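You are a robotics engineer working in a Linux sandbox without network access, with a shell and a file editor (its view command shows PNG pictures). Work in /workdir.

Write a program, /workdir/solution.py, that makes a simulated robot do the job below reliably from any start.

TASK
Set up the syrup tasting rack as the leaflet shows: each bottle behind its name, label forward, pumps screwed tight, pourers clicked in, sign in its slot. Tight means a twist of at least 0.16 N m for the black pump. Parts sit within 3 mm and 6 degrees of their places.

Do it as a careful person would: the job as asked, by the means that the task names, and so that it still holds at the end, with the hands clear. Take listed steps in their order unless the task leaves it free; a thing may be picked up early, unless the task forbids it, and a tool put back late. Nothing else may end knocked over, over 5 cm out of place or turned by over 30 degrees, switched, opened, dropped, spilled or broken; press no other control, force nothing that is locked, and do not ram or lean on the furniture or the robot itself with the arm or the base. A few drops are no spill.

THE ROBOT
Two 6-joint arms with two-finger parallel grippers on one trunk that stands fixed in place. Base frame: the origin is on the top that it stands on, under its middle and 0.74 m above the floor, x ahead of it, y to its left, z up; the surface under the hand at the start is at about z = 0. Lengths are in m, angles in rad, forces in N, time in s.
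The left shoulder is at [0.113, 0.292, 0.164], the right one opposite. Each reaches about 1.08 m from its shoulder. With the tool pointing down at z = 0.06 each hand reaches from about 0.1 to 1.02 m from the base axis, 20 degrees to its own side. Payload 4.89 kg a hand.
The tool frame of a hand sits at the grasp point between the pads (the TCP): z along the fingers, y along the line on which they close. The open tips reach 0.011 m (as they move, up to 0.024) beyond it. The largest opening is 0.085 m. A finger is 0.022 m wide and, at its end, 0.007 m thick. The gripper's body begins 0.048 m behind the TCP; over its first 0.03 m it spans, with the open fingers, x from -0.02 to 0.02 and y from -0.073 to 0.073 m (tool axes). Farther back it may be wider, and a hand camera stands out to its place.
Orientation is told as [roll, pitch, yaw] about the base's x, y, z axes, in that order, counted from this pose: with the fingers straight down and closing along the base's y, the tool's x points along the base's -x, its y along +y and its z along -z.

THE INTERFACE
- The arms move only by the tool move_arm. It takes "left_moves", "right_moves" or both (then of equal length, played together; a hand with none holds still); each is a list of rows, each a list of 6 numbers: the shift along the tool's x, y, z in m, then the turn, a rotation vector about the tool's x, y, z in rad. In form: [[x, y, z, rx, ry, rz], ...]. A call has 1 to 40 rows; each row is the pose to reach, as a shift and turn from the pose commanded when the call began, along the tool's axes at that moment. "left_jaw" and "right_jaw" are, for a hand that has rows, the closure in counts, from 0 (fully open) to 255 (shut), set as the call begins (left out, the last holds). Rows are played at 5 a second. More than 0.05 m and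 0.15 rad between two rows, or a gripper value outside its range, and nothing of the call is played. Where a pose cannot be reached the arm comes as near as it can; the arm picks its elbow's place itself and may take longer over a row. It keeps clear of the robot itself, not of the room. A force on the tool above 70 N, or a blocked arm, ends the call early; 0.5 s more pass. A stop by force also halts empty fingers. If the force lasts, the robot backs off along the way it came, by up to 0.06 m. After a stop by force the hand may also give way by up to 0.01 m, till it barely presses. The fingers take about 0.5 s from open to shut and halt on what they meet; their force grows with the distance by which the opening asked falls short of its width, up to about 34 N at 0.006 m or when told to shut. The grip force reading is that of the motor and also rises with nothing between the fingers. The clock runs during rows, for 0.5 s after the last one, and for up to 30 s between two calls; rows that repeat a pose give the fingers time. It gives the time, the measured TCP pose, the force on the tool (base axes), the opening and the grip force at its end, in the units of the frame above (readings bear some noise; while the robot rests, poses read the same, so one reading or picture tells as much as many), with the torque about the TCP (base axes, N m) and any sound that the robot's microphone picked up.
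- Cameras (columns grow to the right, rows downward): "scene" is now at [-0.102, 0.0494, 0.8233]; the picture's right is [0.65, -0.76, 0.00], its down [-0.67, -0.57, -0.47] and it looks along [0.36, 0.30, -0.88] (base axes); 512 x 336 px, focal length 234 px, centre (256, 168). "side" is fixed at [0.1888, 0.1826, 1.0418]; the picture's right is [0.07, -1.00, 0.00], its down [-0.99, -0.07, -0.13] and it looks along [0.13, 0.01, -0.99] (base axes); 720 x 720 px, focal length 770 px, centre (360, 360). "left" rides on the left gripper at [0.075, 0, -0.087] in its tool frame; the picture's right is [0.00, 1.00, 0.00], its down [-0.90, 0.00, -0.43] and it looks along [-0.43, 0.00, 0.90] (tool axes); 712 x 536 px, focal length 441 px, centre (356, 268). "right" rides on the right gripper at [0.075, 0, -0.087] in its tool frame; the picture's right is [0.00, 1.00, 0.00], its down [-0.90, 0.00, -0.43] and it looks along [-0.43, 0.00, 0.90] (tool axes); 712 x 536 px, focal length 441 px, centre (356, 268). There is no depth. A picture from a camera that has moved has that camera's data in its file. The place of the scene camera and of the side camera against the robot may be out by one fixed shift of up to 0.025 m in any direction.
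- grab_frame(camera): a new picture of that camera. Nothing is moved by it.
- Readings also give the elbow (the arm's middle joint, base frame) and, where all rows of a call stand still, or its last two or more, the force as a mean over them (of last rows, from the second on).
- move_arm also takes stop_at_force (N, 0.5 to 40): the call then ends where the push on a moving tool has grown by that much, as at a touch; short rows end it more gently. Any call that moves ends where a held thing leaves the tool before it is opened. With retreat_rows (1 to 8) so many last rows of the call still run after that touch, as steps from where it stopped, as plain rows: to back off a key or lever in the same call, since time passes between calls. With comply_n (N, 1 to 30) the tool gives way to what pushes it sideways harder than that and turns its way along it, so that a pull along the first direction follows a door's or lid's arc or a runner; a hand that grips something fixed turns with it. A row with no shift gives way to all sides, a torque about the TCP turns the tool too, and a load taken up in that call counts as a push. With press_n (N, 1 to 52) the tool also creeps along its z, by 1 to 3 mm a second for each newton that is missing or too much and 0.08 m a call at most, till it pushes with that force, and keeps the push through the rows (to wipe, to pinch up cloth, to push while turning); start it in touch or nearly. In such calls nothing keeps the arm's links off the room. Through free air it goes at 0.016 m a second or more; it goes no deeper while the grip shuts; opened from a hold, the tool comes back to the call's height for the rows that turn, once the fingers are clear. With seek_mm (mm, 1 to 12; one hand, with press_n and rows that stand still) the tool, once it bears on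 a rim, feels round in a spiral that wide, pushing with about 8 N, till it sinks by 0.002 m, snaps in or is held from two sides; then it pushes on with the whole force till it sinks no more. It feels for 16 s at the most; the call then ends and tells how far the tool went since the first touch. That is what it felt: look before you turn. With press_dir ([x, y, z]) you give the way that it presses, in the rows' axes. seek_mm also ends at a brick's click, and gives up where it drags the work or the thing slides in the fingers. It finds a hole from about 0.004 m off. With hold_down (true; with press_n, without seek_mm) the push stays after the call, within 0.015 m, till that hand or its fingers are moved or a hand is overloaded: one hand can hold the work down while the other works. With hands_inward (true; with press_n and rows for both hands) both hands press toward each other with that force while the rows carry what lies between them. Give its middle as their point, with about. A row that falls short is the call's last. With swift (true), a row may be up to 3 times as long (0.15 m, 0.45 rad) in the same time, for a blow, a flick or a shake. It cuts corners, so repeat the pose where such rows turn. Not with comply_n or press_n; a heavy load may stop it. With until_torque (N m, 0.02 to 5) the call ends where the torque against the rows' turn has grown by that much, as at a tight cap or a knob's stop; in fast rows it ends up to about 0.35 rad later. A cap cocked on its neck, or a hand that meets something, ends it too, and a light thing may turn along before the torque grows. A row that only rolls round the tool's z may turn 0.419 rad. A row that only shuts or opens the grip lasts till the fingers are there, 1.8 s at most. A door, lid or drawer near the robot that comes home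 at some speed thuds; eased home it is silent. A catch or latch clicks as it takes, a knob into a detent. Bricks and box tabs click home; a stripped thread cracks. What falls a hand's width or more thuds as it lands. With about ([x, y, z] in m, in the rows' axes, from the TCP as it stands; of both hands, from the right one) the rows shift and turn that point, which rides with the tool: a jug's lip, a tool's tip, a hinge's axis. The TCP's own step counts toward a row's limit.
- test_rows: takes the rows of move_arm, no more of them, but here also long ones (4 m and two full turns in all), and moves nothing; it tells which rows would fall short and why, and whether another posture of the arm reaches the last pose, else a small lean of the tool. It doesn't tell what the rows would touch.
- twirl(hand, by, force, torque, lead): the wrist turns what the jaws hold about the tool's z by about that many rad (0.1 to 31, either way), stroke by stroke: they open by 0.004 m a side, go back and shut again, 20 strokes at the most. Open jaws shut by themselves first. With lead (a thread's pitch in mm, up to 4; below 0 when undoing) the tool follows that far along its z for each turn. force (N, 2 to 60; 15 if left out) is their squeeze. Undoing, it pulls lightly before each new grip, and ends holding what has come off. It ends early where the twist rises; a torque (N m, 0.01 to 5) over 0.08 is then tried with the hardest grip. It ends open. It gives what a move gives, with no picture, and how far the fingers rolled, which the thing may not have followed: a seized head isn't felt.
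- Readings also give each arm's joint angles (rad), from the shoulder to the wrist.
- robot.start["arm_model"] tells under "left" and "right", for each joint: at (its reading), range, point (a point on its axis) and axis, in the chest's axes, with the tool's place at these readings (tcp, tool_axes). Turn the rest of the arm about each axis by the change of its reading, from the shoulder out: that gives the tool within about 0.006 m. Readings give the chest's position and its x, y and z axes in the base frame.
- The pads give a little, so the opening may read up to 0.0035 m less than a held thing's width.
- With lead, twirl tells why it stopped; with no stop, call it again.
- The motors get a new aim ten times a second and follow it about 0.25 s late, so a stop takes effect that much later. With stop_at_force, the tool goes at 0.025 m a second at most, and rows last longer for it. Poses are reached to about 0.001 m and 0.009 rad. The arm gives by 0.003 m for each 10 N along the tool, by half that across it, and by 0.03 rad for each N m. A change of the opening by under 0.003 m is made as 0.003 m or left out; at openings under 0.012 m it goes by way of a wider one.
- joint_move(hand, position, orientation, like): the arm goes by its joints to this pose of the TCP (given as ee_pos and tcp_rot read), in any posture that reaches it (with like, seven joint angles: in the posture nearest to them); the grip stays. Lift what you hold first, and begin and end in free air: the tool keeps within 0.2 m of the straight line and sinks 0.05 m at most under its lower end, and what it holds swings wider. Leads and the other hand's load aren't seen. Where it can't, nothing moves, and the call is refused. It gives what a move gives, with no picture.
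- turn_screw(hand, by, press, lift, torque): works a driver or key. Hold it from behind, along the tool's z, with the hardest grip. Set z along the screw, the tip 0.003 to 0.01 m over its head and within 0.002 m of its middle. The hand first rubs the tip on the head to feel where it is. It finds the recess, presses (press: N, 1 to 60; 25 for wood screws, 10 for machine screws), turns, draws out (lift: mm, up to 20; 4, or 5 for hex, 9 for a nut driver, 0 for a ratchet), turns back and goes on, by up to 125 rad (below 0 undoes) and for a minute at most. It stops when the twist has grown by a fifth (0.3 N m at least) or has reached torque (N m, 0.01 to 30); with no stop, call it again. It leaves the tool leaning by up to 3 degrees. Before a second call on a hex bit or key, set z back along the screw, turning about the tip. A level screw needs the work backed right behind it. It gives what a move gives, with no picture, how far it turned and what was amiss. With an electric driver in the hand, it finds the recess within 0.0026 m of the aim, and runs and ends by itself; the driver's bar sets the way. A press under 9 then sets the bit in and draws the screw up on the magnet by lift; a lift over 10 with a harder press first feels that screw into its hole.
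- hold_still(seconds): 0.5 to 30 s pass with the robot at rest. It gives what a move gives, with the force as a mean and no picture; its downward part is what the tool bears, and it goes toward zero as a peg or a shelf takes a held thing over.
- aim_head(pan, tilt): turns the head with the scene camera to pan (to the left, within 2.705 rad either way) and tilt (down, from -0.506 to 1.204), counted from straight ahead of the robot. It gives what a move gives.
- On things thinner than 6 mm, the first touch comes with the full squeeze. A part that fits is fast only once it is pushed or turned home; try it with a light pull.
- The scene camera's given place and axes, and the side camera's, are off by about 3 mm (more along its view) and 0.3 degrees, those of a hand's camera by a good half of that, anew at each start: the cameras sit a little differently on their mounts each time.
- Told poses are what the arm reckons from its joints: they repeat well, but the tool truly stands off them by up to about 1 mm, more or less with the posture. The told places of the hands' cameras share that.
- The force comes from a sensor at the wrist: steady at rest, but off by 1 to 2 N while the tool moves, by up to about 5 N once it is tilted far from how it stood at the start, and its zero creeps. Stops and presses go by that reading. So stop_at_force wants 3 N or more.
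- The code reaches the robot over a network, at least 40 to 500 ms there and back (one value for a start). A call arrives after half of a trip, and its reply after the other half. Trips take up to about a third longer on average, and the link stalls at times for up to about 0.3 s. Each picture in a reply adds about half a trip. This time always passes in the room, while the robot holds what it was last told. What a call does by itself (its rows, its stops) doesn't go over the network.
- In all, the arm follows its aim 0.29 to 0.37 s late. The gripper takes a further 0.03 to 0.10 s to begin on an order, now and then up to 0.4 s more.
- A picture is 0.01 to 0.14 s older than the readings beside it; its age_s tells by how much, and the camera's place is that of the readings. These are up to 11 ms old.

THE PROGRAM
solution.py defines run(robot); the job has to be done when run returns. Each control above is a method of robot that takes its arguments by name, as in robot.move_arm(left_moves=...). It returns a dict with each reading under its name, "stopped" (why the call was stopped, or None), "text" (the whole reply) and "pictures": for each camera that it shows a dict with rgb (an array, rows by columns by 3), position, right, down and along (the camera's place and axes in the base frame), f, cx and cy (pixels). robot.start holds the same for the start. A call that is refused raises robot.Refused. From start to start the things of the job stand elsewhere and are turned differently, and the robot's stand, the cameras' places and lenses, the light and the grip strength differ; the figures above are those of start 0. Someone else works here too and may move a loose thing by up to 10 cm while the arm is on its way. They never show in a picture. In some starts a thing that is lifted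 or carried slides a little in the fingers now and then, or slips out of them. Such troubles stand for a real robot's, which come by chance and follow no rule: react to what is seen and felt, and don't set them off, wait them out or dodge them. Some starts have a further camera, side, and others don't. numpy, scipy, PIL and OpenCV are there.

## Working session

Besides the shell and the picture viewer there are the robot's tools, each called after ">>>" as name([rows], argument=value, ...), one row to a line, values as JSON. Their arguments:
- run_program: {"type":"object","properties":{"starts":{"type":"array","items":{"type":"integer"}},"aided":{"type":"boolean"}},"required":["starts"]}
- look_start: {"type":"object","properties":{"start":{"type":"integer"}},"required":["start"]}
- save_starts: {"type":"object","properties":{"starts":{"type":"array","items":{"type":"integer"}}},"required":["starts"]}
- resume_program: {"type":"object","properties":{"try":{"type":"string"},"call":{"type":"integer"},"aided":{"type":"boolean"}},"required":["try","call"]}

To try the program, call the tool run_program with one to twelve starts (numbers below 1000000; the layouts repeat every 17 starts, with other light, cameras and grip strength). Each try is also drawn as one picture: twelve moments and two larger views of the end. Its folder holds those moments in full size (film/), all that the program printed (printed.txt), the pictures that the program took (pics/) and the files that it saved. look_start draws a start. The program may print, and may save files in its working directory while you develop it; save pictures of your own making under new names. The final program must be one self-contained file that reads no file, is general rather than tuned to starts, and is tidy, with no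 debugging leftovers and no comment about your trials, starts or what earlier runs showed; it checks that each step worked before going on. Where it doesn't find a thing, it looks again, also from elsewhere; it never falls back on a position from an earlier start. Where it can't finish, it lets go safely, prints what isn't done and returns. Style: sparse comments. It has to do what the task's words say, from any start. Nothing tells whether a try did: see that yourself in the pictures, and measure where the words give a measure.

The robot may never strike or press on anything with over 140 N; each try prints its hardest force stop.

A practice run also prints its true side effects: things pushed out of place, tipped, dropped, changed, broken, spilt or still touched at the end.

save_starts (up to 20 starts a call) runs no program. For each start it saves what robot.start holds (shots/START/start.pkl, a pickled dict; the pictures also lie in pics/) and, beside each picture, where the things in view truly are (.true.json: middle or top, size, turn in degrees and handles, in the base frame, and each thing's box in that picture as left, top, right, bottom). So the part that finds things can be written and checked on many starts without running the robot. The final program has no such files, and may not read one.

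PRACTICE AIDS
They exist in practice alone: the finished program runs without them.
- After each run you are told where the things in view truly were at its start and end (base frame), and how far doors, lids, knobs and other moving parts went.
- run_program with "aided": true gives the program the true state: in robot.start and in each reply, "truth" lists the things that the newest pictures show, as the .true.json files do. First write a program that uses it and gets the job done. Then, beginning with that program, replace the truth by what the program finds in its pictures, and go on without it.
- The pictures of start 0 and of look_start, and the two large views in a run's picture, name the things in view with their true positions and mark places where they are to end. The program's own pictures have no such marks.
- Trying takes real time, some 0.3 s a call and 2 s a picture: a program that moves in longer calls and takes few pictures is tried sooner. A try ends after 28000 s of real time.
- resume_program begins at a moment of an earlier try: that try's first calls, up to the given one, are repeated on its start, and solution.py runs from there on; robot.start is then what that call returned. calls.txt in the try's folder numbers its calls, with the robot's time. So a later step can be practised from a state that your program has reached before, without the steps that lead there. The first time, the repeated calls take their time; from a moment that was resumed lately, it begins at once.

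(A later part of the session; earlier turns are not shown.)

View /workdir/v/side0.png

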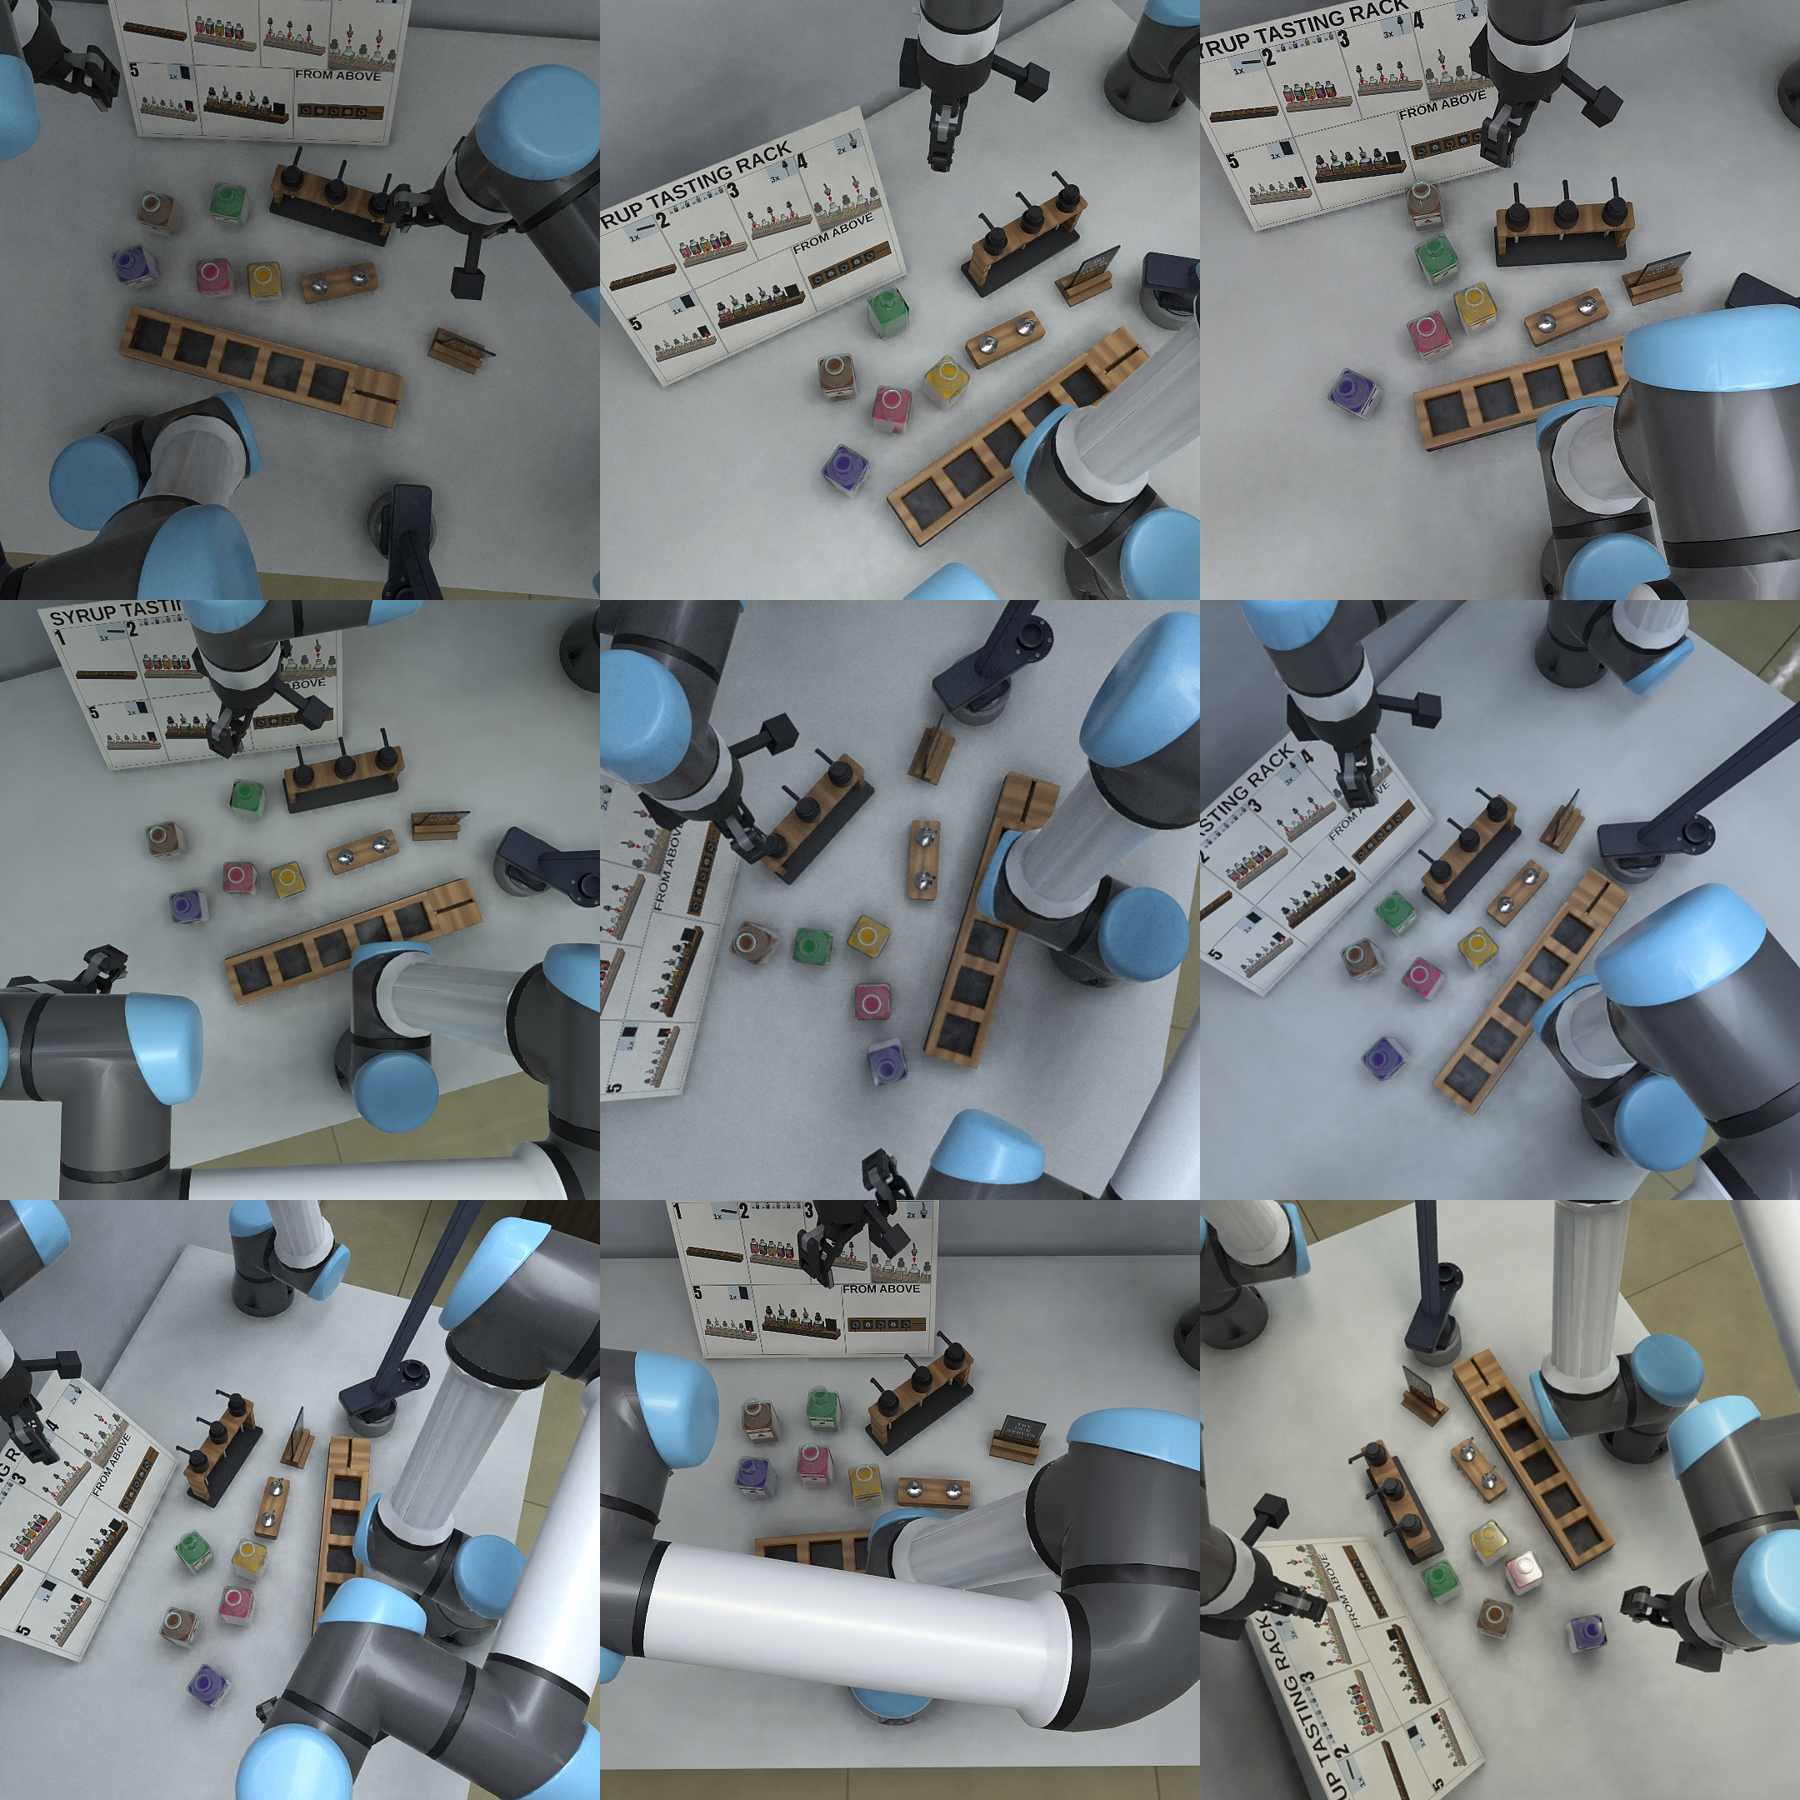

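View /workdir/v/side1.png

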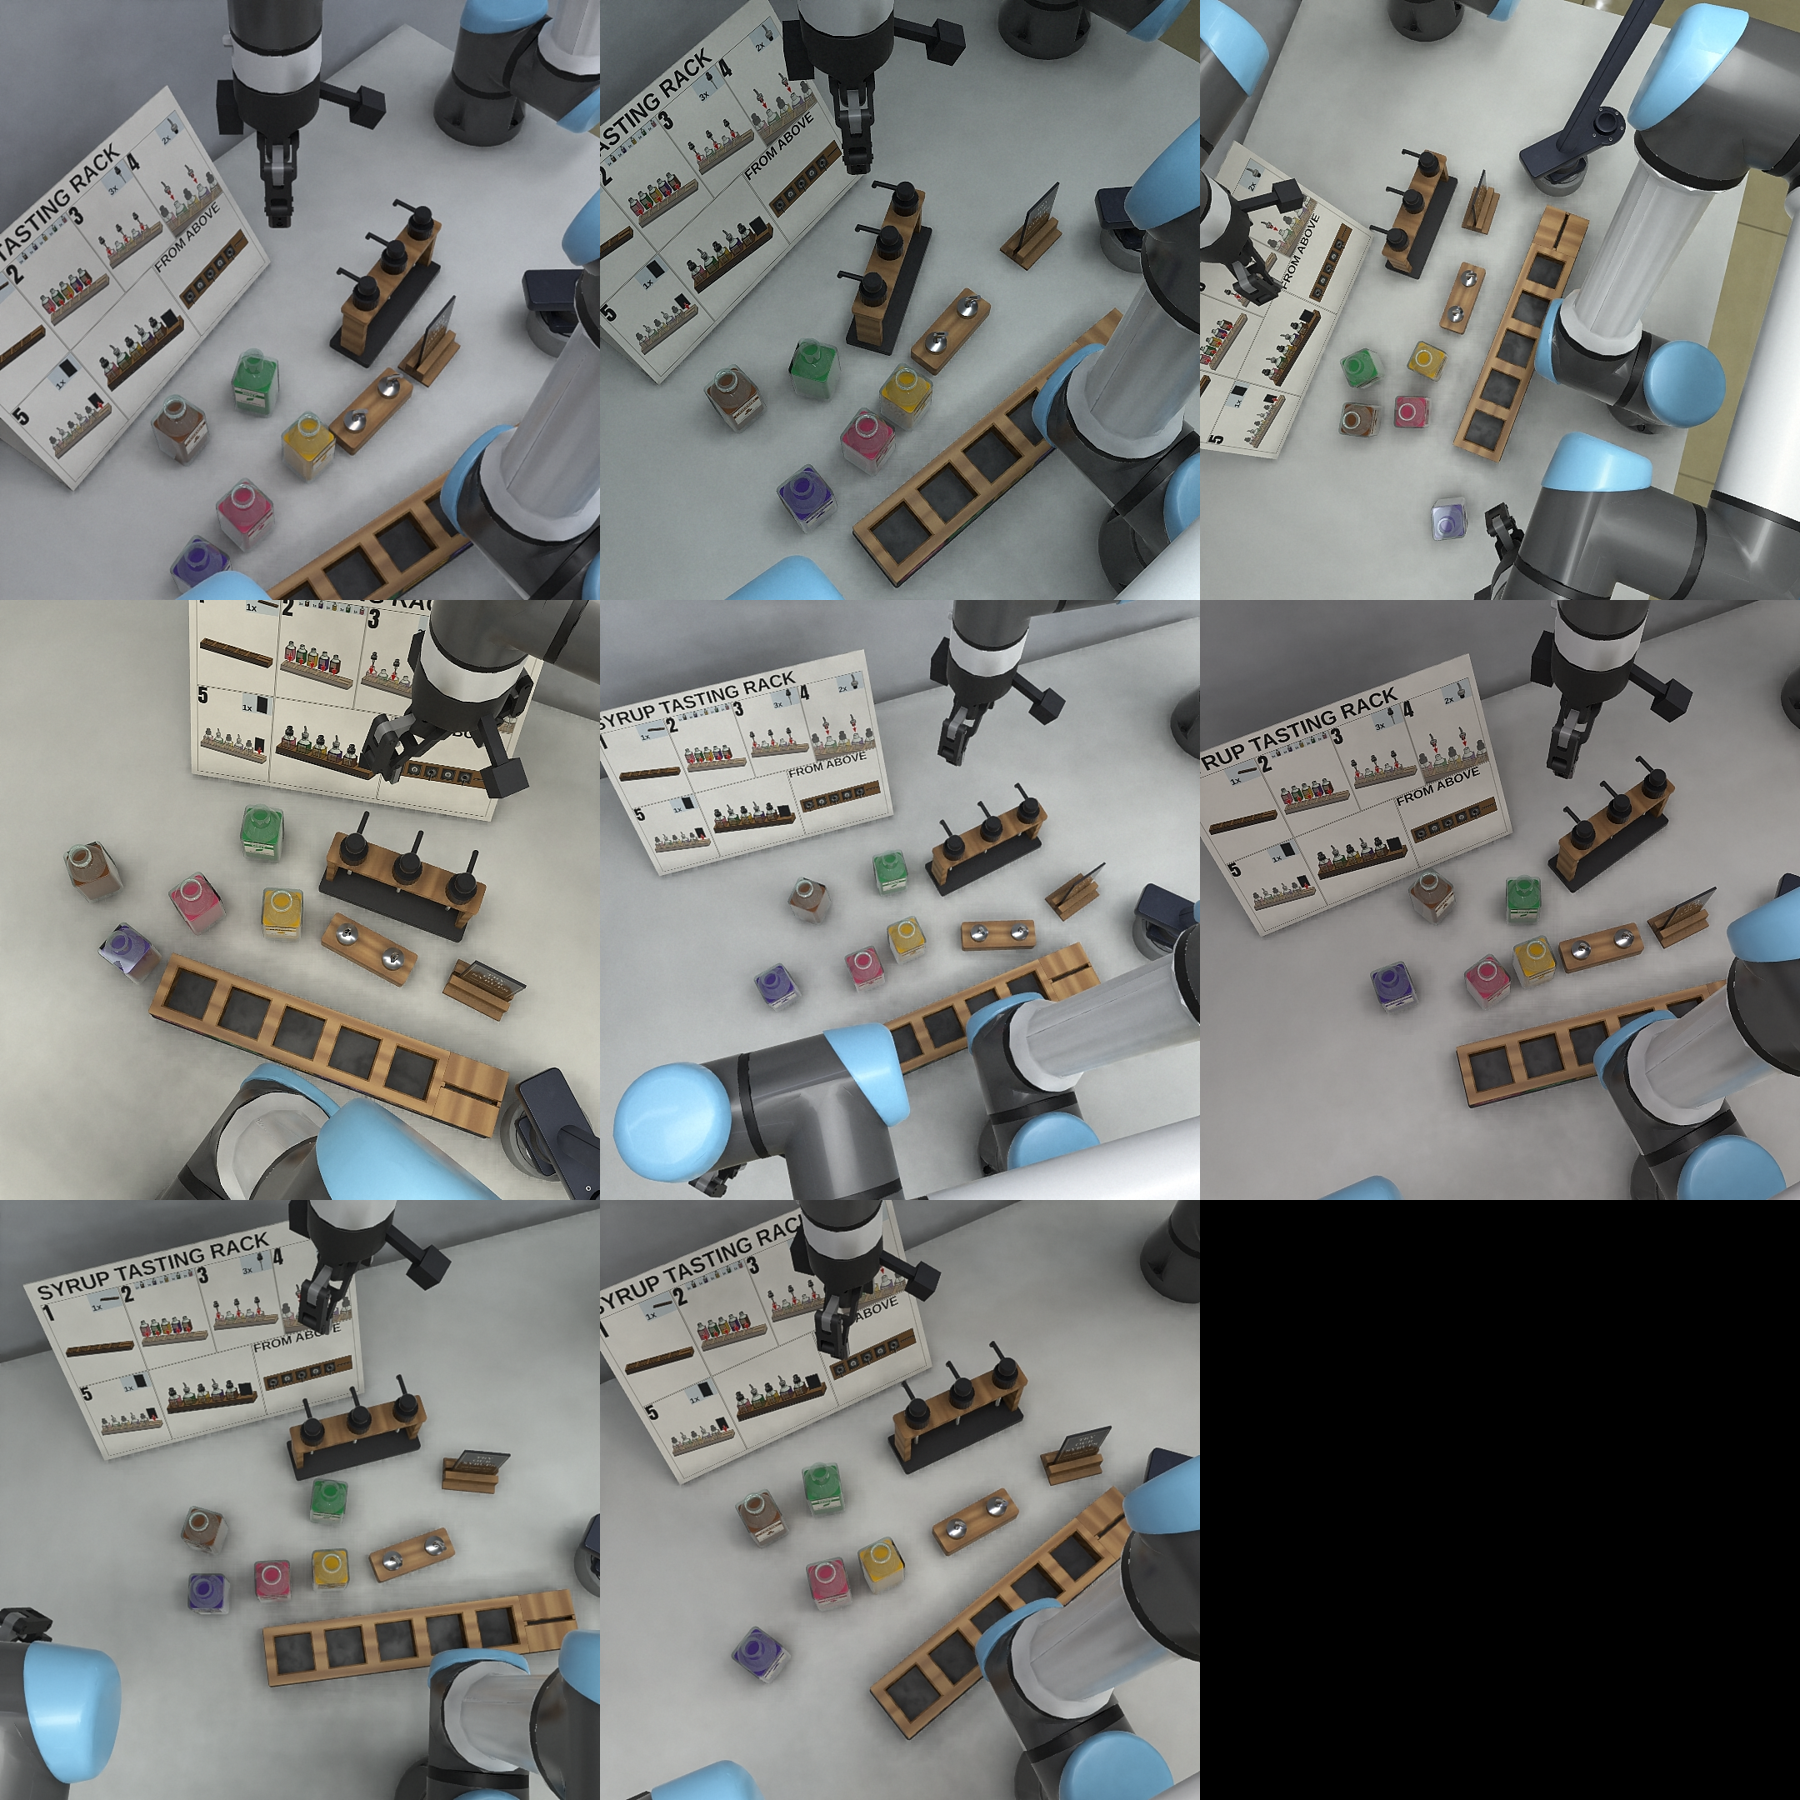

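```bash
cd /workdir; python3 -c "
import json,pickle
for i in range(17):
    s=pickle.load(open(f'shots/{i}/start.pkl','rb'))
    th={}
    t=json.load(open(f'shots/{i}/pics/000_side.true.json'))['things']
    t2=json.load(open(f'shots/{i}/pics/000_scene.true.json'))['things']
    print('---',i,s['left_ee_pos'],s['right_ee_pos'],s['head pan, tilt'],list(s['pictures']),s['chest position'],len(t),len(t2))
    for x in (t if len(t)>=len(t2) else t2): print('  ',x['name'],x['centre'],x['size'],x['yaw'])
"
```

```text
--- 0 [0.4906, 0.4531, 0.3792] [0.3877, 0.0236, 0.352] [0.705, 1.08] ['scene', 'right', 'left', 'side'] [-0.0, -0.0001, 0.1641] 16 16
   tasting rack [0.227, 0.233, 0.02] [0.444, 0.084, 0.04] -101.0
   rose sample bottle [0.357, 0.316, 0.056] [0.05, 0.05, 0.112] -80.0
   mint sample bottle [0.477, 0.303, 0.056] [0.05, 0.05, 0.112] -97.0
   mango sample bottle [0.358, 0.238, 0.056] [0.05, 0.05, 0.112] -81.0
   blueberry sample bottle [0.365, 0.443, 0.056] [0.05, 0.05, 0.112] -68.0
   caramel sample bottle [0.454, 0.414, 0.056] [0.05, 0.05, 0.112] -100.0
   tasting sign [0.275, -0.076, 0.061] [0.064, 0.004, 0.11] -108.0
   black pump [0.518, 0.203, 0.084] [0.034, 0.062, 0.121] 77.0
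   black pump [0.503, 0.136, 0.084] [0.034, 0.062, 0.121] 77.0
   black pump [0.488, 0.07, 0.084] [0.034, 0.062, 0.121] 77.0
   steel pourer [0.358, 0.151, 0.045] [0.028, 0.031, 0.076] -73.0
   steel pourer [0.377, 0.087, 0.045] [0.028, 0.031, 0.076] -73.0
   pump stand [0.489, 0.14, 0.052] [0.064, 0.2, 0.103] -13.0
   pourer block [0.369, 0.119, 0.013] [0.12, 0.044, 0.025] -73.0
   sign rest [0.275, -0.076, 0.013] [0.08, 0.05, 0.026] -108.0
   leaflet [0.698, 0.268, 0.133] [0.42, 0.193, 0.265] -88.0
--- 1 [0.3926, 0.6107, 0.2809] [0.3883, 0.0074, 0.3745] [0.112, 1.133] ['scene', 'right', 'left', 'side'] [0.0002, -0.0001, 0.1641] 16 16
   tasting rack [0.211, 0.255, 0.02] [0.444, 0.084, 0.04] -135.0
   rose sample bottle [0.409, 0.263, 0.056] [0.05, 0.05, 0.112] -91.0
   mint sample bottle [0.442, 0.114, 0.056] [0.05, 0.05, 0.112] -51.0
   mango sample bottle [0.338, 0.209, 0.056] [0.05, 0.05, 0.112] -126.0
   blueberry sample bottle [0.456, 0.36, 0.056] [0.05, 0.05, 0.112] -112.0
   caramel sample bottle [0.497, 0.229, 0.056] [0.05, 0.05, 0.112] -161.0
   tasting sign [0.141, -0.005, 0.061] [0.064, 0.004, 0.11] -144.0
   black pump [0.309, -0.007, 0.084] [0.034, 0.062, 0.121] 43.0
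   black pump [0.258, -0.053, 0.084] [0.034, 0.062, 0.121] 43.0
   black pump [0.208, -0.099, 0.084] [0.034, 0.062, 0.121] 43.0
   steel pourer [0.282, 0.137, 0.045] [0.028, 0.031, 0.076] -143.0
   steel pourer [0.23, 0.098, 0.045] [0.028, 0.031, 0.076] -143.0
   pump stand [0.249, -0.042, 0.052] [0.064, 0.2, 0.103] -47.0
   leaflet [0.652, 0.078, 0.133] [0.42, 0.193, 0.265] -143.0
   pourer block [0.257, 0.116, 0.013] [0.12, 0.044, 0.025] -143.0
   sign rest [0.141, -0.005, 0.013] [0.08, 0.05, 0.026] -144.0
--- 2 [0.5005, 0.5902, 0.3871] [0.3865, 0.0403, 0.337] [0.267, 1.121] ['scene', 'right', 'left', 'side'] [-0.0001, 0.0001, 0.164] 16 16
   tasting rack [0.211, 0.207, 0.02] [0.444, 0.084, 0.04] -136.0
   rose sample bottle [0.413, 0.25, 0.056] [0.05, 0.05, 0.112] -127.0
   mint sample bottle [0.463, 0.146, 0.056] [0.05, 0.05, 0.112] -122.0
   mango sample bottle [0.377, 0.183, 0.056] [0.05, 0.05, 0.112] -127.0
   blueberry sample bottle [0.464, 0.372, 0.056] [0.05, 0.05, 0.112] -88.0
   caramel sample bottle [0.522, 0.08, 0.056] [0.05, 0.05, 0.112] -141.0
   tasting sign [0.169, 0.01, 0.061] [0.064, 0.004, 0.11] -134.0
   black pump [0.387, 0.045, 0.084] [0.034, 0.062, 0.121] 32.0
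   black pump [0.329, 0.008, 0.084] [0.034, 0.062, 0.121] 32.0
   black pump [0.272, -0.028, 0.084] [0.034, 0.062, 0.121] 32.0
   steel pourer [0.277, 0.15, 0.045] [0.028, 0.031, 0.076] -128.0
   steel pourer [0.236, 0.098, 0.045] [0.028, 0.031, 0.076] -128.0
   pump stand [0.322, 0.02, 0.052] [0.064, 0.2, 0.103] -58.0
   pourer block [0.258, 0.124, 0.013] [0.12, 0.044, 0.025] -128.0
   leaflet [0.664, 0.015, 0.133] [0.42, 0.193, 0.265] -135.0
   sign rest [0.169, 0.01, 0.013] [0.08, 0.05, 0.026] -134.0
--- 3 [0.444, 0.4803, 0.3731] [0.4663, 0.0887, 0.342] [0.344, 1.098] ['scene', 'right', 'left', 'side'] [-0.0002, 0.0, 0.1639] 15 15
   tasting rack [0.2, 0.259, 0.02] [0.444, 0.084, 0.04] -132.0
   rose sample bottle [0.42, 0.262, 0.056] [0.05, 0.05, 0.112] -152.0
   mint sample bottle [0.475, 0.137, 0.056] [0.05, 0.05, 0.112] 107.0
   mango sample bottle [0.347, 0.225, 0.056] [0.05, 0.05, 0.112] -130.0
   blueberry sample bottle [0.471, 0.347, 0.056] [0.05, 0.05, 0.112] -141.0
   caramel sample bottle [0.561, 0.268, 0.056] [0.05, 0.05, 0.112] -138.0
   tasting sign [0.171, 0.009, 0.061] [0.064, 0.004, 0.11] -148.0
   black pump [0.413, 0.061, 0.084] [0.034, 0.062, 0.121] 42.0
   black pump [0.362, 0.016, 0.084] [0.034, 0.062, 0.121] 42.0
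   black pump [0.311, -0.029, 0.084] [0.034, 0.062, 0.121] 42.0
   steel pourer [0.28, 0.14, 0.045] [0.028, 0.031, 0.076] -131.0
   steel pourer [0.237, 0.091, 0.045] [0.028, 0.031, 0.076] -131.0
   leaflet [0.614, 0.005, 0.133] [0.42, 0.193, 0.265] -143.0
   pump stand [0.353, 0.027, 0.052] [0.064, 0.2, 0.103] -48.0
   pourer block [0.26, 0.115, 0.013] [0.12, 0.044, 0.025] -131.0
--- 4 [0.4644, 0.5046, 0.285] [0.3859, 0.0448, 0.3477] [0.616, 1.107] ['scene', 'right', 'left', 'side'] [0.0, 0.0001, 0.1638] 16 16
   tasting rack [0.179, 0.306, 0.02] [0.444, 0.084, 0.04] -141.0
   rose sample bottle [0.395, 0.309, 0.056] [0.05, 0.05, 0.112] -123.0
   mint sample bottle [0.424, 0.195, 0.056] [0.05, 0.05, 0.112] -131.0
   mango sample bottle [0.348, 0.228, 0.056] [0.05, 0.05, 0.112] -152.0
   blueberry sample bottle [0.426, 0.394, 0.056] [0.05, 0.05, 0.112] -107.0
   caramel sample bottle [0.493, 0.142, 0.056] [0.05, 0.05, 0.112] -151.0
   tasting sign [0.113, 0.044, 0.061] [0.064, 0.004, 0.11] -146.0
   black pump [0.39, 0.04, 0.084] [0.034, 0.062, 0.121] 15.0
   black pump [0.324, 0.022, 0.084] [0.034, 0.062, 0.121] 15.0
   black pump [0.258, 0.005, 0.084] [0.034, 0.062, 0.121] 15.0
   steel pourer [0.234, 0.202, 0.045] [0.028, 0.031, 0.076] -127.0
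   steel pourer [0.194, 0.149, 0.045] [0.028, 0.031, 0.076] -127.0
   pump stand [0.321, 0.036, 0.052] [0.064, 0.2, 0.103] -75.0
   leaflet [0.629, 0.053, 0.133] [0.42, 0.193, 0.265] -136.0
   pourer block [0.215, 0.175, 0.013] [0.12, 0.044, 0.025] -127.0
   sign rest [0.113, 0.044, 0.013] [0.08, 0.05, 0.026] -146.0
--- 5 [0.5186, 0.5455, 0.2898] [0.3878, -0.0237, 0.3754] [0.246, 1.145] ['scene', 'right', 'left', 'side'] [-0.0, 0.0001, 0.1639] 15 15
   tasting rack [0.194, 0.216, 0.02] [0.444, 0.084, 0.04] -131.0
   rose sample bottle [0.371, 0.194, 0.056] [0.05, 0.05, 0.112] 142.0
   mint sample bottle [0.412, 0.082, 0.056] [0.05, 0.05, 0.112] -141.0
   mango sample bottle [0.28, 0.152, 0.056] [0.05, 0.05, 0.112] -145.0
   blueberry sample bottle [0.436, 0.313, 0.056] [0.05, 0.05, 0.112] -141.0
   caramel sample bottle [0.468, 0.155, 0.056] [0.05, 0.05, 0.112] -157.0
   tasting sign [0.117, -0.061, 0.061] [0.064, 0.004, 0.11] -126.0
   black pump [0.34, 0.026, 0.084] [0.034, 0.062, 0.121] 45.0
   black pump [0.292, -0.022, 0.084] [0.034, 0.062, 0.121] 45.0
   black pump [0.244, -0.07, 0.084] [0.034, 0.062, 0.121] 45.0
   steel pourer [0.229, 0.078, 0.045] [0.028, 0.031, 0.076] -135.0
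   steel pourer [0.182, 0.032, 0.045] [0.028, 0.031, 0.076] -135.0
   leaflet [0.561, -0.017, 0.133] [0.42, 0.193, 0.265] -136.0
   pump stand [0.282, -0.012, 0.052] [0.064, 0.2, 0.103] -45.0
   pourer block [0.207, 0.054, 0.013] [0.12, 0.044, 0.025] -135.0
--- 6 [0.4251, 0.5142, 0.2962] [0.5605, -0.0184, 0.3296] [0.283, 1.124] ['scene', 'right', 'left', 'side'] [-0.0, -0.0002, 0.1642] 15 15
   tasting rack [0.192, 0.228, 0.02] [0.444, 0.084, 0.04] -122.0
   rose sample bottle [0.415, 0.255, 0.056] [0.05, 0.05, 0.112] -126.0
   mint sample bottle [0.446, 0.13, 0.056] [0.05, 0.05, 0.112] -162.0
   mango sample bottle [0.361, 0.188, 0.056] [0.05, 0.05, 0.112] -138.0
   blueberry sample bottle [0.509, 0.357, 0.056] [0.05, 0.05, 0.112] -150.0
   caramel sample bottle [0.517, 0.246, 0.056] [0.05, 0.05, 0.112] -132.0
   tasting sign [0.174, 0.001, 0.061] [0.064, 0.004, 0.11] -135.0
   black pump [0.382, -0.008, 0.084] [0.034, 0.062, 0.121] 36.0
   black pump [0.327, -0.048, 0.084] [0.034, 0.062, 0.121] 36.0
   black pump [0.271, -0.088, 0.084] [0.034, 0.062, 0.121] 36.0
   steel pourer [0.297, 0.128, 0.045] [0.028, 0.031, 0.076] -129.0
   steel pourer [0.256, 0.077, 0.045] [0.028, 0.031, 0.076] -129.0
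   leaflet [0.621, -0.001, 0.133] [0.42, 0.193, 0.265] -135.0
   pump stand [0.318, -0.037, 0.052] [0.064, 0.2, 0.103] -54.0
   pourer block [0.278, 0.101, 0.013] [0.12, 0.044, 0.025] -129.0
--- 7 [0.3808, 0.4959, 0.387] [0.4656, 0.09, 0.3269] [0.225, 1.094] ['scene', 'right', 'left', 'side'] [0.0001, 0.0001, 0.164] 16 16
   tasting rack [0.197, 0.287, 0.02] [0.444, 0.084, 0.04] -130.0
   rose sample bottle [0.389, 0.277, 0.056] [0.05, 0.05, 0.112] -137.0
   mint sample bottle [0.452, 0.197, 0.056] [0.05, 0.05, 0.112] -139.0
   mango sample bottle [0.304, 0.242, 0.056] [0.05, 0.05, 0.112] -126.0
   blueberry sample bottle [0.444, 0.36, 0.056] [0.05, 0.05, 0.112] -140.0
   caramel sample bottle [0.513, 0.288, 0.056] [0.05, 0.05, 0.112] -129.0
   tasting sign [0.182, 0.002, 0.061] [0.064, 0.004, 0.11] -149.0
   black pump [0.371, 0.134, 0.084] [0.034, 0.062, 0.121] 83.0
   black pump [0.362, 0.066, 0.084] [0.034, 0.062, 0.121] 83.0
   black pump [0.354, -0.001, 0.084] [0.034, 0.062, 0.121] 83.0
   steel pourer [0.245, 0.188, 0.045] [0.028, 0.031, 0.076] -139.0
   steel pourer [0.196, 0.144, 0.045] [0.028, 0.031, 0.076] -139.0
   leaflet [0.621, 0.054, 0.133] [0.42, 0.193, 0.265] -135.0
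   pump stand [0.348, 0.068, 0.052] [0.064, 0.2, 0.103] -7.0
   pourer block [0.222, 0.165, 0.013] [0.12, 0.044, 0.025] -139.0
   sign rest [0.182, 0.002, 0.013] [0.08, 0.05, 0.026] -149.0
--- 8 [0.4516, 0.4874, 0.2987] [0.5604, 0.0264, 0.3049] [0.559, 1.08] ['scene', 'right', 'left', 'side'] [0.0001, 0.0001, 0.1639] 14 14
   tasting rack [0.18, 0.242, 0.02] [0.444, 0.084, 0.04] -133.0
   rose sample bottle [0.397, 0.294, 0.056] [0.05, 0.05, 0.112] -136.0
   mint sample bottle [0.451, 0.168, 0.056] [0.05, 0.05, 0.112] -134.0
   mango sample bottle [0.364, 0.224, 0.056] [0.05, 0.05, 0.112] -127.0
   blueberry sample bottle [0.463, 0.418, 0.056] [0.05, 0.05, 0.112] -152.0
   caramel sample bottle [0.483, 0.271, 0.056] [0.05, 0.05, 0.112] 92.0
   tasting sign [0.135, 0.022, 0.061] [0.064, 0.004, 0.11] -111.0
   black pump [0.4, 0.094, 0.084] [0.034, 0.062, 0.121] 45.0
   black pump [0.351, 0.046, 0.084] [0.034, 0.062, 0.121] 45.0
   black pump [0.303, -0.002, 0.084] [0.034, 0.062, 0.121] 45.0
   steel pourer [0.253, 0.19, 0.045] [0.028, 0.031, 0.076] -126.0
   steel pourer [0.214, 0.137, 0.045] [0.028, 0.031, 0.076] -126.0
   leaflet [0.621, 0.1, 0.133] [0.42, 0.193, 0.265] -133.0
   pump stand [0.341, 0.056, 0.052] [0.064, 0.2, 0.103] -45.0
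--- 9 [0.5031, 0.6073, 0.3545] [0.3865, 0.0399, 0.3573] [0.422, 1.094] ['scene', 'right', 'left', 'side'] [-0.0, -0.0001, 0.1639] 16 16
   tasting rack [0.218, 0.285, 0.02] [0.444, 0.084, 0.04] -148.0
   rose sample bottle [0.432, 0.271, 0.056] [0.05, 0.05, 0.112] -135.0
   mint sample bottle [0.423, 0.101, 0.056] [0.05, 0.05, 0.112] 165.0
   mango sample bottle [0.358, 0.188, 0.056] [0.05, 0.05, 0.112] -135.0
   blueberry sample bottle [0.48, 0.336, 0.056] [0.05, 0.05, 0.112] -124.0
   caramel sample bottle [0.515, 0.162, 0.056] [0.05, 0.05, 0.112] -126.0
   tasting sign [0.19, 0.043, 0.061] [0.064, 0.004, 0.11] -129.0
   black pump [0.293, 0.008, 0.084] [0.034, 0.062, 0.121] 54.0
   black pump [0.254, -0.048, 0.084] [0.034, 0.062, 0.121] 54.0
   black pump [0.214, -0.103, 0.084] [0.034, 0.062, 0.121] 54.0
   steel pourer [0.297, 0.152, 0.045] [0.028, 0.031, 0.076] -134.0
   steel pourer [0.251, 0.105, 0.045] [0.028, 0.031, 0.076] -134.0
   leaflet [0.605, -0.001, 0.133] [0.42, 0.193, 0.265] -125.0
   pump stand [0.242, -0.039, 0.052] [0.064, 0.2, 0.103] -36.0
   pourer block [0.275, 0.127, 0.013] [0.12, 0.044, 0.025] -134.0
   sign rest [0.19, 0.043, 0.013] [0.08, 0.05, 0.026] -129.0
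--- 10 [0.5384, 0.5948, 0.3187] [0.3832, 0.0618, 0.3858] [0.66, 1.018] ['scene', 'right', 'left', 'side'] [0.0, -0.0, 0.164] 16 16
   tasting rack [0.22, 0.274, 0.02] [0.444, 0.084, 0.04] -145.0
   rose sample bottle [0.397, 0.267, 0.056] [0.05, 0.05, 0.112] -129.0
   mint sample bottle [0.457, 0.168, 0.056] [0.05, 0.05, 0.112] 69.0
   mango sample bottle [0.347, 0.215, 0.056] [0.05, 0.05, 0.112] -130.0
   blueberry sample bottle [0.473, 0.329, 0.056] [0.05, 0.05, 0.112] -145.0
   caramel sample bottle [0.557, 0.198, 0.056] [0.05, 0.05, 0.112] -141.0
   tasting sign [0.147, -0.014, 0.061] [0.064, 0.004, 0.11] -138.0
   black pump [0.39, 0.096, 0.084] [0.034, 0.062, 0.121] 68.0
   black pump [0.364, 0.033, 0.084] [0.034, 0.062, 0.121] 68.0
   black pump [0.339, -0.03, 0.084] [0.034, 0.062, 0.121] 68.0
   steel pourer [0.3, 0.143, 0.045] [0.028, 0.031, 0.076] -135.0
   steel pourer [0.253, 0.096, 0.045] [0.028, 0.031, 0.076] -135.0
   pump stand [0.351, 0.038, 0.052] [0.064, 0.2, 0.103] -22.0
   leaflet [0.588, -0.062, 0.133] [0.42, 0.193, 0.265] -133.0
   pourer block [0.277, 0.118, 0.013] [0.12, 0.044, 0.025] -135.0
   sign rest [0.147, -0.014, 0.013] [0.08, 0.05, 0.026] -138.0
--- 11 [0.3547, 0.496, 0.2948] [0.474, 0.0266, 0.3217] [0.281, 1.119] ['scene', 'right', 'left', 'side'] [0.0, -0.0001, 0.164] 16 16
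   tasting rack [0.2, 0.231, 0.02] [0.444, 0.084, 0.04] -139.0
   rose sample bottle [0.426, 0.267, 0.056] [0.05, 0.05, 0.112] -120.0
   mint sample bottle [0.467, 0.165, 0.056] [0.05, 0.05, 0.112] 177.0
   mango sample bottle [0.367, 0.205, 0.056] [0.05, 0.05, 0.112] -143.0
   blueberry sample bottle [0.449, 0.442, 0.056] [0.05, 0.05, 0.112] -112.0
   caramel sample bottle [0.507, 0.237, 0.056] [0.05, 0.05, 0.112] -125.0
   tasting sign [0.161, 0.001, 0.061] [0.064, 0.004, 0.11] -135.0
   black pump [0.326, 0.007, 0.084] [0.034, 0.062, 0.121] 42.0
   black pump [0.275, -0.038, 0.084] [0.034, 0.062, 0.121] 42.0
   black pump [0.225, -0.083, 0.084] [0.034, 0.062, 0.121] 42.0
   steel pourer [0.289, 0.155, 0.045] [0.028, 0.031, 0.076] -137.0
   steel pourer [0.24, 0.11, 0.045] [0.028, 0.031, 0.076] -137.0
   leaflet [0.572, 0.016, 0.133] [0.42, 0.193, 0.265] -139.0
   pump stand [0.266, -0.027, 0.052] [0.064, 0.2, 0.103] -48.0
   pourer block [0.266, 0.132, 0.013] [0.12, 0.044, 0.025] -137.0
   sign rest [0.161, 0.001, 0.013] [0.08, 0.05, 0.026] -135.0
--- 12 [0.4811, 0.5085, 0.3789] [0.388, 0.0128, 0.3373] [0.243, 1.105] ['scene', 'right', 'left', 'side'] [-0.0001, -0.0001, 0.1639] 16 16
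   tasting rack [0.208, 0.196, 0.02] [0.444, 0.084, 0.04] -134.0
   rose sample bottle [0.435, 0.274, 0.056] [0.05, 0.05, 0.112] 13.0
   mint sample bottle [0.489, 0.159, 0.056] [0.05, 0.05, 0.112] -123.0
   mango sample bottle [0.377, 0.18, 0.056] [0.05, 0.05, 0.112] -118.0
   blueberry sample bottle [0.409, 0.375, 0.056] [0.05, 0.05, 0.112] 118.0
   caramel sample bottle [0.53, 0.381, 0.056] [0.05, 0.05, 0.112] 88.0
   tasting sign [0.191, -0.014, 0.061] [0.064, 0.004, 0.11] -142.0
   black pump [0.408, 0.065, 0.084] [0.034, 0.062, 0.121] 45.0
   black pump [0.359, 0.017, 0.084] [0.034, 0.062, 0.121] 45.0
   black pump [0.311, -0.031, 0.084] [0.034, 0.062, 0.121] 45.0
   steel pourer [0.321, 0.116, 0.045] [0.028, 0.031, 0.076] -143.0
   steel pourer [0.268, 0.076, 0.045] [0.028, 0.031, 0.076] -143.0
   pump stand [0.349, 0.027, 0.052] [0.064, 0.2, 0.103] -45.0
   leaflet [0.588, -0.017, 0.133] [0.42, 0.193, 0.265] -124.0
   pourer block [0.295, 0.095, 0.013] [0.12, 0.044, 0.025] -143.0
   sign rest [0.191, -0.014, 0.013] [0.08, 0.05, 0.026] -142.0
--- 13 [0.3871, 0.5335, 0.3355] [0.3882, 0.0121, 0.3624] [0.367, 1.072] ['scene', 'right', 'left', 'side'] [-0.0, 0.0001, 0.1641] 16 16
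   tasting rack [0.234, 0.283, 0.02] [0.444, 0.084, 0.04] -130.0
   rose sample bottle [0.408, 0.288, 0.056] [0.05, 0.05, 0.112] -130.0
   mint sample bottle [0.448, 0.124, 0.056] [0.05, 0.05, 0.112] -138.0
   mango sample bottle [0.372, 0.215, 0.056] [0.05, 0.05, 0.112] -129.0
   blueberry sample bottle [0.516, 0.377, 0.056] [0.05, 0.05, 0.112] -121.0
   caramel sample bottle [0.543, 0.229, 0.056] [0.05, 0.05, 0.112] 6.0
   tasting sign [0.16, 0.008, 0.061] [0.064, 0.004, 0.11] -117.0
   black pump [0.377, 0.058, 0.084] [0.034, 0.062, 0.121] 55.0
   black pump [0.338, 0.002, 0.084] [0.034, 0.062, 0.121] 55.0
   black pump [0.299, -0.054, 0.084] [0.034, 0.062, 0.121] 55.0
   steel pourer [0.272, 0.149, 0.045] [0.028, 0.031, 0.076] -151.0
   steel pourer [0.215, 0.116, 0.045] [0.028, 0.031, 0.076] -151.0
   pump stand [0.327, 0.01, 0.052] [0.064, 0.2, 0.103] -35.0
   pourer block [0.244, 0.131, 0.013] [0.12, 0.044, 0.025] -151.0
   sign rest [0.16, 0.008, 0.013] [0.08, 0.05, 0.026] -117.0
   leaflet [0.72, 0.087, 0.133] [0.42, 0.193, 0.265] -137.0
--- 14 [0.449, 0.6584, 0.293] [0.3852, 0.052, 0.3865] [0.321, 1.098] ['scene', 'right', 'left', 'side'] [0.0001, -0.0001, 0.1641] 16 16
   tasting rack [0.215, 0.267, 0.02] [0.444, 0.084, 0.04] -144.0
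   rose sample bottle [0.411, 0.262, 0.056] [0.05, 0.05, 0.112] -120.0
   mint sample bottle [0.409, 0.128, 0.056] [0.05, 0.05, 0.112] -157.0
   mango sample bottle [0.36, 0.21, 0.056] [0.05, 0.05, 0.112] -137.0
   blueberry sample bottle [0.53, 0.319, 0.056] [0.05, 0.05, 0.112] -137.0
   caramel sample bottle [0.536, 0.171, 0.056] [0.05, 0.05, 0.112] -108.0
   tasting sign [0.18, 0.061, 0.061] [0.064, 0.004, 0.11] -132.0
   black pump [0.369, 0.023, 0.084] [0.034, 0.062, 0.121] 59.0
   black pump [0.334, -0.035, 0.084] [0.034, 0.062, 0.121] 59.0
   black pump [0.298, -0.093, 0.084] [0.034, 0.062, 0.121] 59.0
   steel pourer [0.302, 0.166, 0.045] [0.028, 0.031, 0.076] -143.0
   steel pourer [0.25, 0.127, 0.045] [0.028, 0.031, 0.076] -143.0
   pump stand [0.321, -0.027, 0.052] [0.064, 0.2, 0.103] -31.0
   pourer block [0.277, 0.145, 0.013] [0.12, 0.044, 0.025] -143.0
   leaflet [0.684, 0.097, 0.133] [0.42, 0.193, 0.265] -134.0
   sign rest [0.18, 0.061, 0.013] [0.08, 0.05, 0.026] -132.0
--- 15 [0.5542, 0.5013, 0.3622] [0.4748, -0.0017, 0.3856] [0.452, 1.119] ['scene', 'right', 'left', 'side'] [0.0, 0.0001, 0.1641] 16 16
   tasting rack [0.201, 0.232, 0.02] [0.444, 0.084, 0.04] -144.0
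   rose sample bottle [0.421, 0.265, 0.056] [0.05, 0.05, 0.112] -148.0
   mint sample bottle [0.408, 0.124, 0.056] [0.05, 0.05, 0.112] -158.0
   mango sample bottle [0.358, 0.212, 0.056] [0.05, 0.05, 0.112] -148.0
   blueberry sample bottle [0.492, 0.325, 0.056] [0.05, 0.05, 0.112] -152.0
   caramel sample bottle [0.545, 0.249, 0.056] [0.05, 0.05, 0.112] -168.0
   tasting sign [0.242, -0.026, 0.061] [0.064, 0.004, 0.11] -157.0
   black pump [0.479, 0.054, 0.084] [0.034, 0.062, 0.121] 44.0
   black pump [0.43, 0.007, 0.084] [0.034, 0.062, 0.121] 44.0
   black pump [0.381, -0.04, 0.084] [0.034, 0.062, 0.121] 44.0
   steel pourer [0.285, 0.155, 0.045] [0.028, 0.031, 0.076] -131.0
   steel pourer [0.241, 0.106, 0.045] [0.028, 0.031, 0.076] -131.0
   pump stand [0.42, 0.017, 0.052] [0.064, 0.2, 0.103] -46.0
   leaflet [0.663, 0.009, 0.133] [0.42, 0.193, 0.265] -136.0
   sign rest [0.242, -0.026, 0.013] [0.08, 0.05, 0.026] -157.0
   pourer block [0.264, 0.13, 0.013] [0.12, 0.044, 0.025] -131.0
--- 16 [0.4606, 0.6149, 0.3293] [0.4746, 0.016, 0.2926] [0.26, 1.127] ['scene', 'right', 'left', 'side'] [0.0, -0.0, 0.1641] 16 16
   tasting rack [0.19, 0.221, 0.02] [0.444, 0.084, 0.04] -124.0
   rose sample bottle [0.438, 0.268, 0.056] [0.05, 0.05, 0.112] -149.0
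   mint sample bottle [0.49, 0.142, 0.056] [0.05, 0.05, 0.112] -152.0
   mango sample bottle [0.379, 0.223, 0.056] [0.05, 0.05, 0.112] -46.0
   blueberry sample bottle [0.492, 0.384, 0.056] [0.05, 0.05, 0.112] -109.0
   caramel sample bottle [0.557, 0.208, 0.056] [0.05, 0.05, 0.112] -132.0
   tasting sign [0.162, -0.016, 0.061] [0.064, 0.004, 0.11] -148.0
   black pump [0.399, 0.017, 0.084] [0.034, 0.062, 0.121] 44.0
   black pump [0.35, -0.03, 0.084] [0.034, 0.062, 0.121] 44.0
   black pump [0.301, -0.078, 0.084] [0.034, 0.062, 0.121] 44.0
   steel pourer [0.295, 0.141, 0.045] [0.028, 0.031, 0.076] -133.0
   steel pourer [0.25, 0.093, 0.045] [0.028, 0.031, 0.076] -133.0
   leaflet [0.62, -0.031, 0.133] [0.42, 0.193, 0.265] -135.0
   pump stand [0.34, -0.02, 0.052] [0.064, 0.2, 0.103] -46.0
   pourer block [0.274, 0.116, 0.013] [0.12, 0.044, 0.025] -133.0
   sign rest [0.162, -0.016, 0.013] [0.08, 0.05, 0.026] -148.0
```

```bash
cd /workdir; mkdir -p dev; cat > dev/kin.py <<'EOF'
import numpy as np, pickle
from scipy.spatial.transform import Rotation as Rot
s=pickle.load(open('/workdir/shots/0/start.pkl','rb'))
for h in ('left','right'):
    m=s['arm_model'][h]
    P=np.array(m['point']);A=np.array(m['axis']);q=np.array(m['at'])
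    # zero pose
    P=P.copy();A=A.copy();tcp=np.array(m['tcp']);R=np.array(m['tool_axes']).T
    for i in range(7):
        if i==2: continue
        r=Rot.from_rotvec(A[i]/np.linalg.norm(A[i])*(-q[i])).as_matrix()
        for j in range(i+1,7):
            P[j]=P[i]+r@(P[j]-P[i]);A[j]=r@A[j]
        tcp=P[i]+r@(tcp-P[i]);R=r@R
    print(h);print(P.round(4));print(A.round(3));print(tcp.round(4));print(R.round(3))
EOF
python3 dev/kin.py
cat > solution.py <<'EOF'
import numpy as np, json, time
from scipy.spatial.transform import Rotation as Rot
R0=np.diag([-1.,1,-1])
def rmat(rpy): return Rot.from_euler('xyz',rpy).as_matrix()@R0
def rpy(R): return Rot.from_matrix(R@R0).as_euler('xyz')
def look_pose(target,az,el,dist):
    # camera looks at target; heading az, el below horizontal
    pitch=-(np.pi/2-el-np.arctan2(0.43,0.903))
    R=Rot.from_euler('z',az).as_matrix()@Rot.from_euler('y',pitch).as_matrix()@R0
    al=R@np.array([-0.43,0,0.903])
    cam=np.array(target)-al*dist
    return cam-R@np.array([0.075,0,-0.087]),R
def run(robot):
    st={'r':robot.start}
    def go(h,p,R):
        r=st['r']
        p0=np.array(r[h+'_ee_pos']);Ra=rmat(r[h+'_tcp_rot'])
        d=Ra.T@(np.array(p)-p0);w=Rot.from_matrix(Ra.T@R).as_rotvec()
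        n=int(max(np.linalg.norm(d)/0.04,np.linalg.norm(w)/0.12))+1
        rows=[list(np.r_[d,w]*(i+1)/n) for i in range(n)]
        t=time.time()
        r=robot.move_arm(**{h+'_moves':rows});st['r']=r
        print('GO',h,np.round(p,3),r['stopped'],r[h+'_ee_pos'],r[h+'_tcp_rot'],r[h+'_joint angles'],list(r.get('pictures',{})),time.time()-t)
        return r
    T={t['name']:t for t in robot.start['truth']} if isinstance(robot.start['truth'],list) else robot.start['truth']
    print(robot.start['truth'])
    r=go('left',[0.45,0.62,0.40],R0)
    print(r['text']);print(r.keys())
    L=T['leaflet'];az=np.radians(L['yaw']+90)
    c=np.array(L['centre'])
    side=np.array([-np.sin(az),np.cos(az),0]);fw=np.array([np.cos(az),np.sin(az),0])
    p,R=look_pose(c,az,np.radians(45),0.36);go('right',p,R);g=robot.grab_frame(camera='right');print(g['text'],g.keys())
    for s in (-0.13,0,0.13):
        for up in (0.06,-0.04):
            p,R=look_pose(c+side*s+np.array([0,0,up*0.8])+fw*up*0.6,az,np.radians(50),0.22);go('right',p,R);robot.grab_frame(camera='right')
EOF
```

```text
left
[[0.06   0.42   0.    ]
 [0.06   0.282  0.    ]
 [0.06   0.282  0.    ]
 [0.06   0.413  0.425 ]
 [0.0599 0.413  0.817 ]
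 [0.0599 0.286  0.817 ]
 [0.16   0.186  0.817 ]]
[[ 0.  0. -1.]
 [-0.  1.  0.]
 [ 0.  0.  0.]
 [-0.  1.  0.]
 [ 0. -1.  0.]
 [ 1.  0.  0.]
 [ 0.  1. -0.]]
[0.1599 0.0439 0.817 ]
[[-1.  0. -0.]
 [ 0. -0. -1.]
 [-0. -1.  0.]]
right
[[ 0.06   -0.42    0.    ]
 [ 0.06   -0.2821  0.    ]
 [ 0.06   -0.2821  0.    ]
 [ 0.06   -0.413   0.4251]
 [ 0.0601 -0.413   0.8171]
 [ 0.06   -0.286   0.8171]
 [ 0.16   -0.186   0.8172]]
[[ 0.  0.  1.]
 [-0.  1.  0.]
 [ 0.  0.  0.]
 [-0.  1.  0.]
 [ 0. -1. -0.]
 [-1. -0.  0.]
 [ 0.  1.  0.]]
[ 0.16   -0.044   0.8171]
[[-1. -0.  0.]
 [ 0. -0.  1.]
 [-0.  1.  0.]]
```

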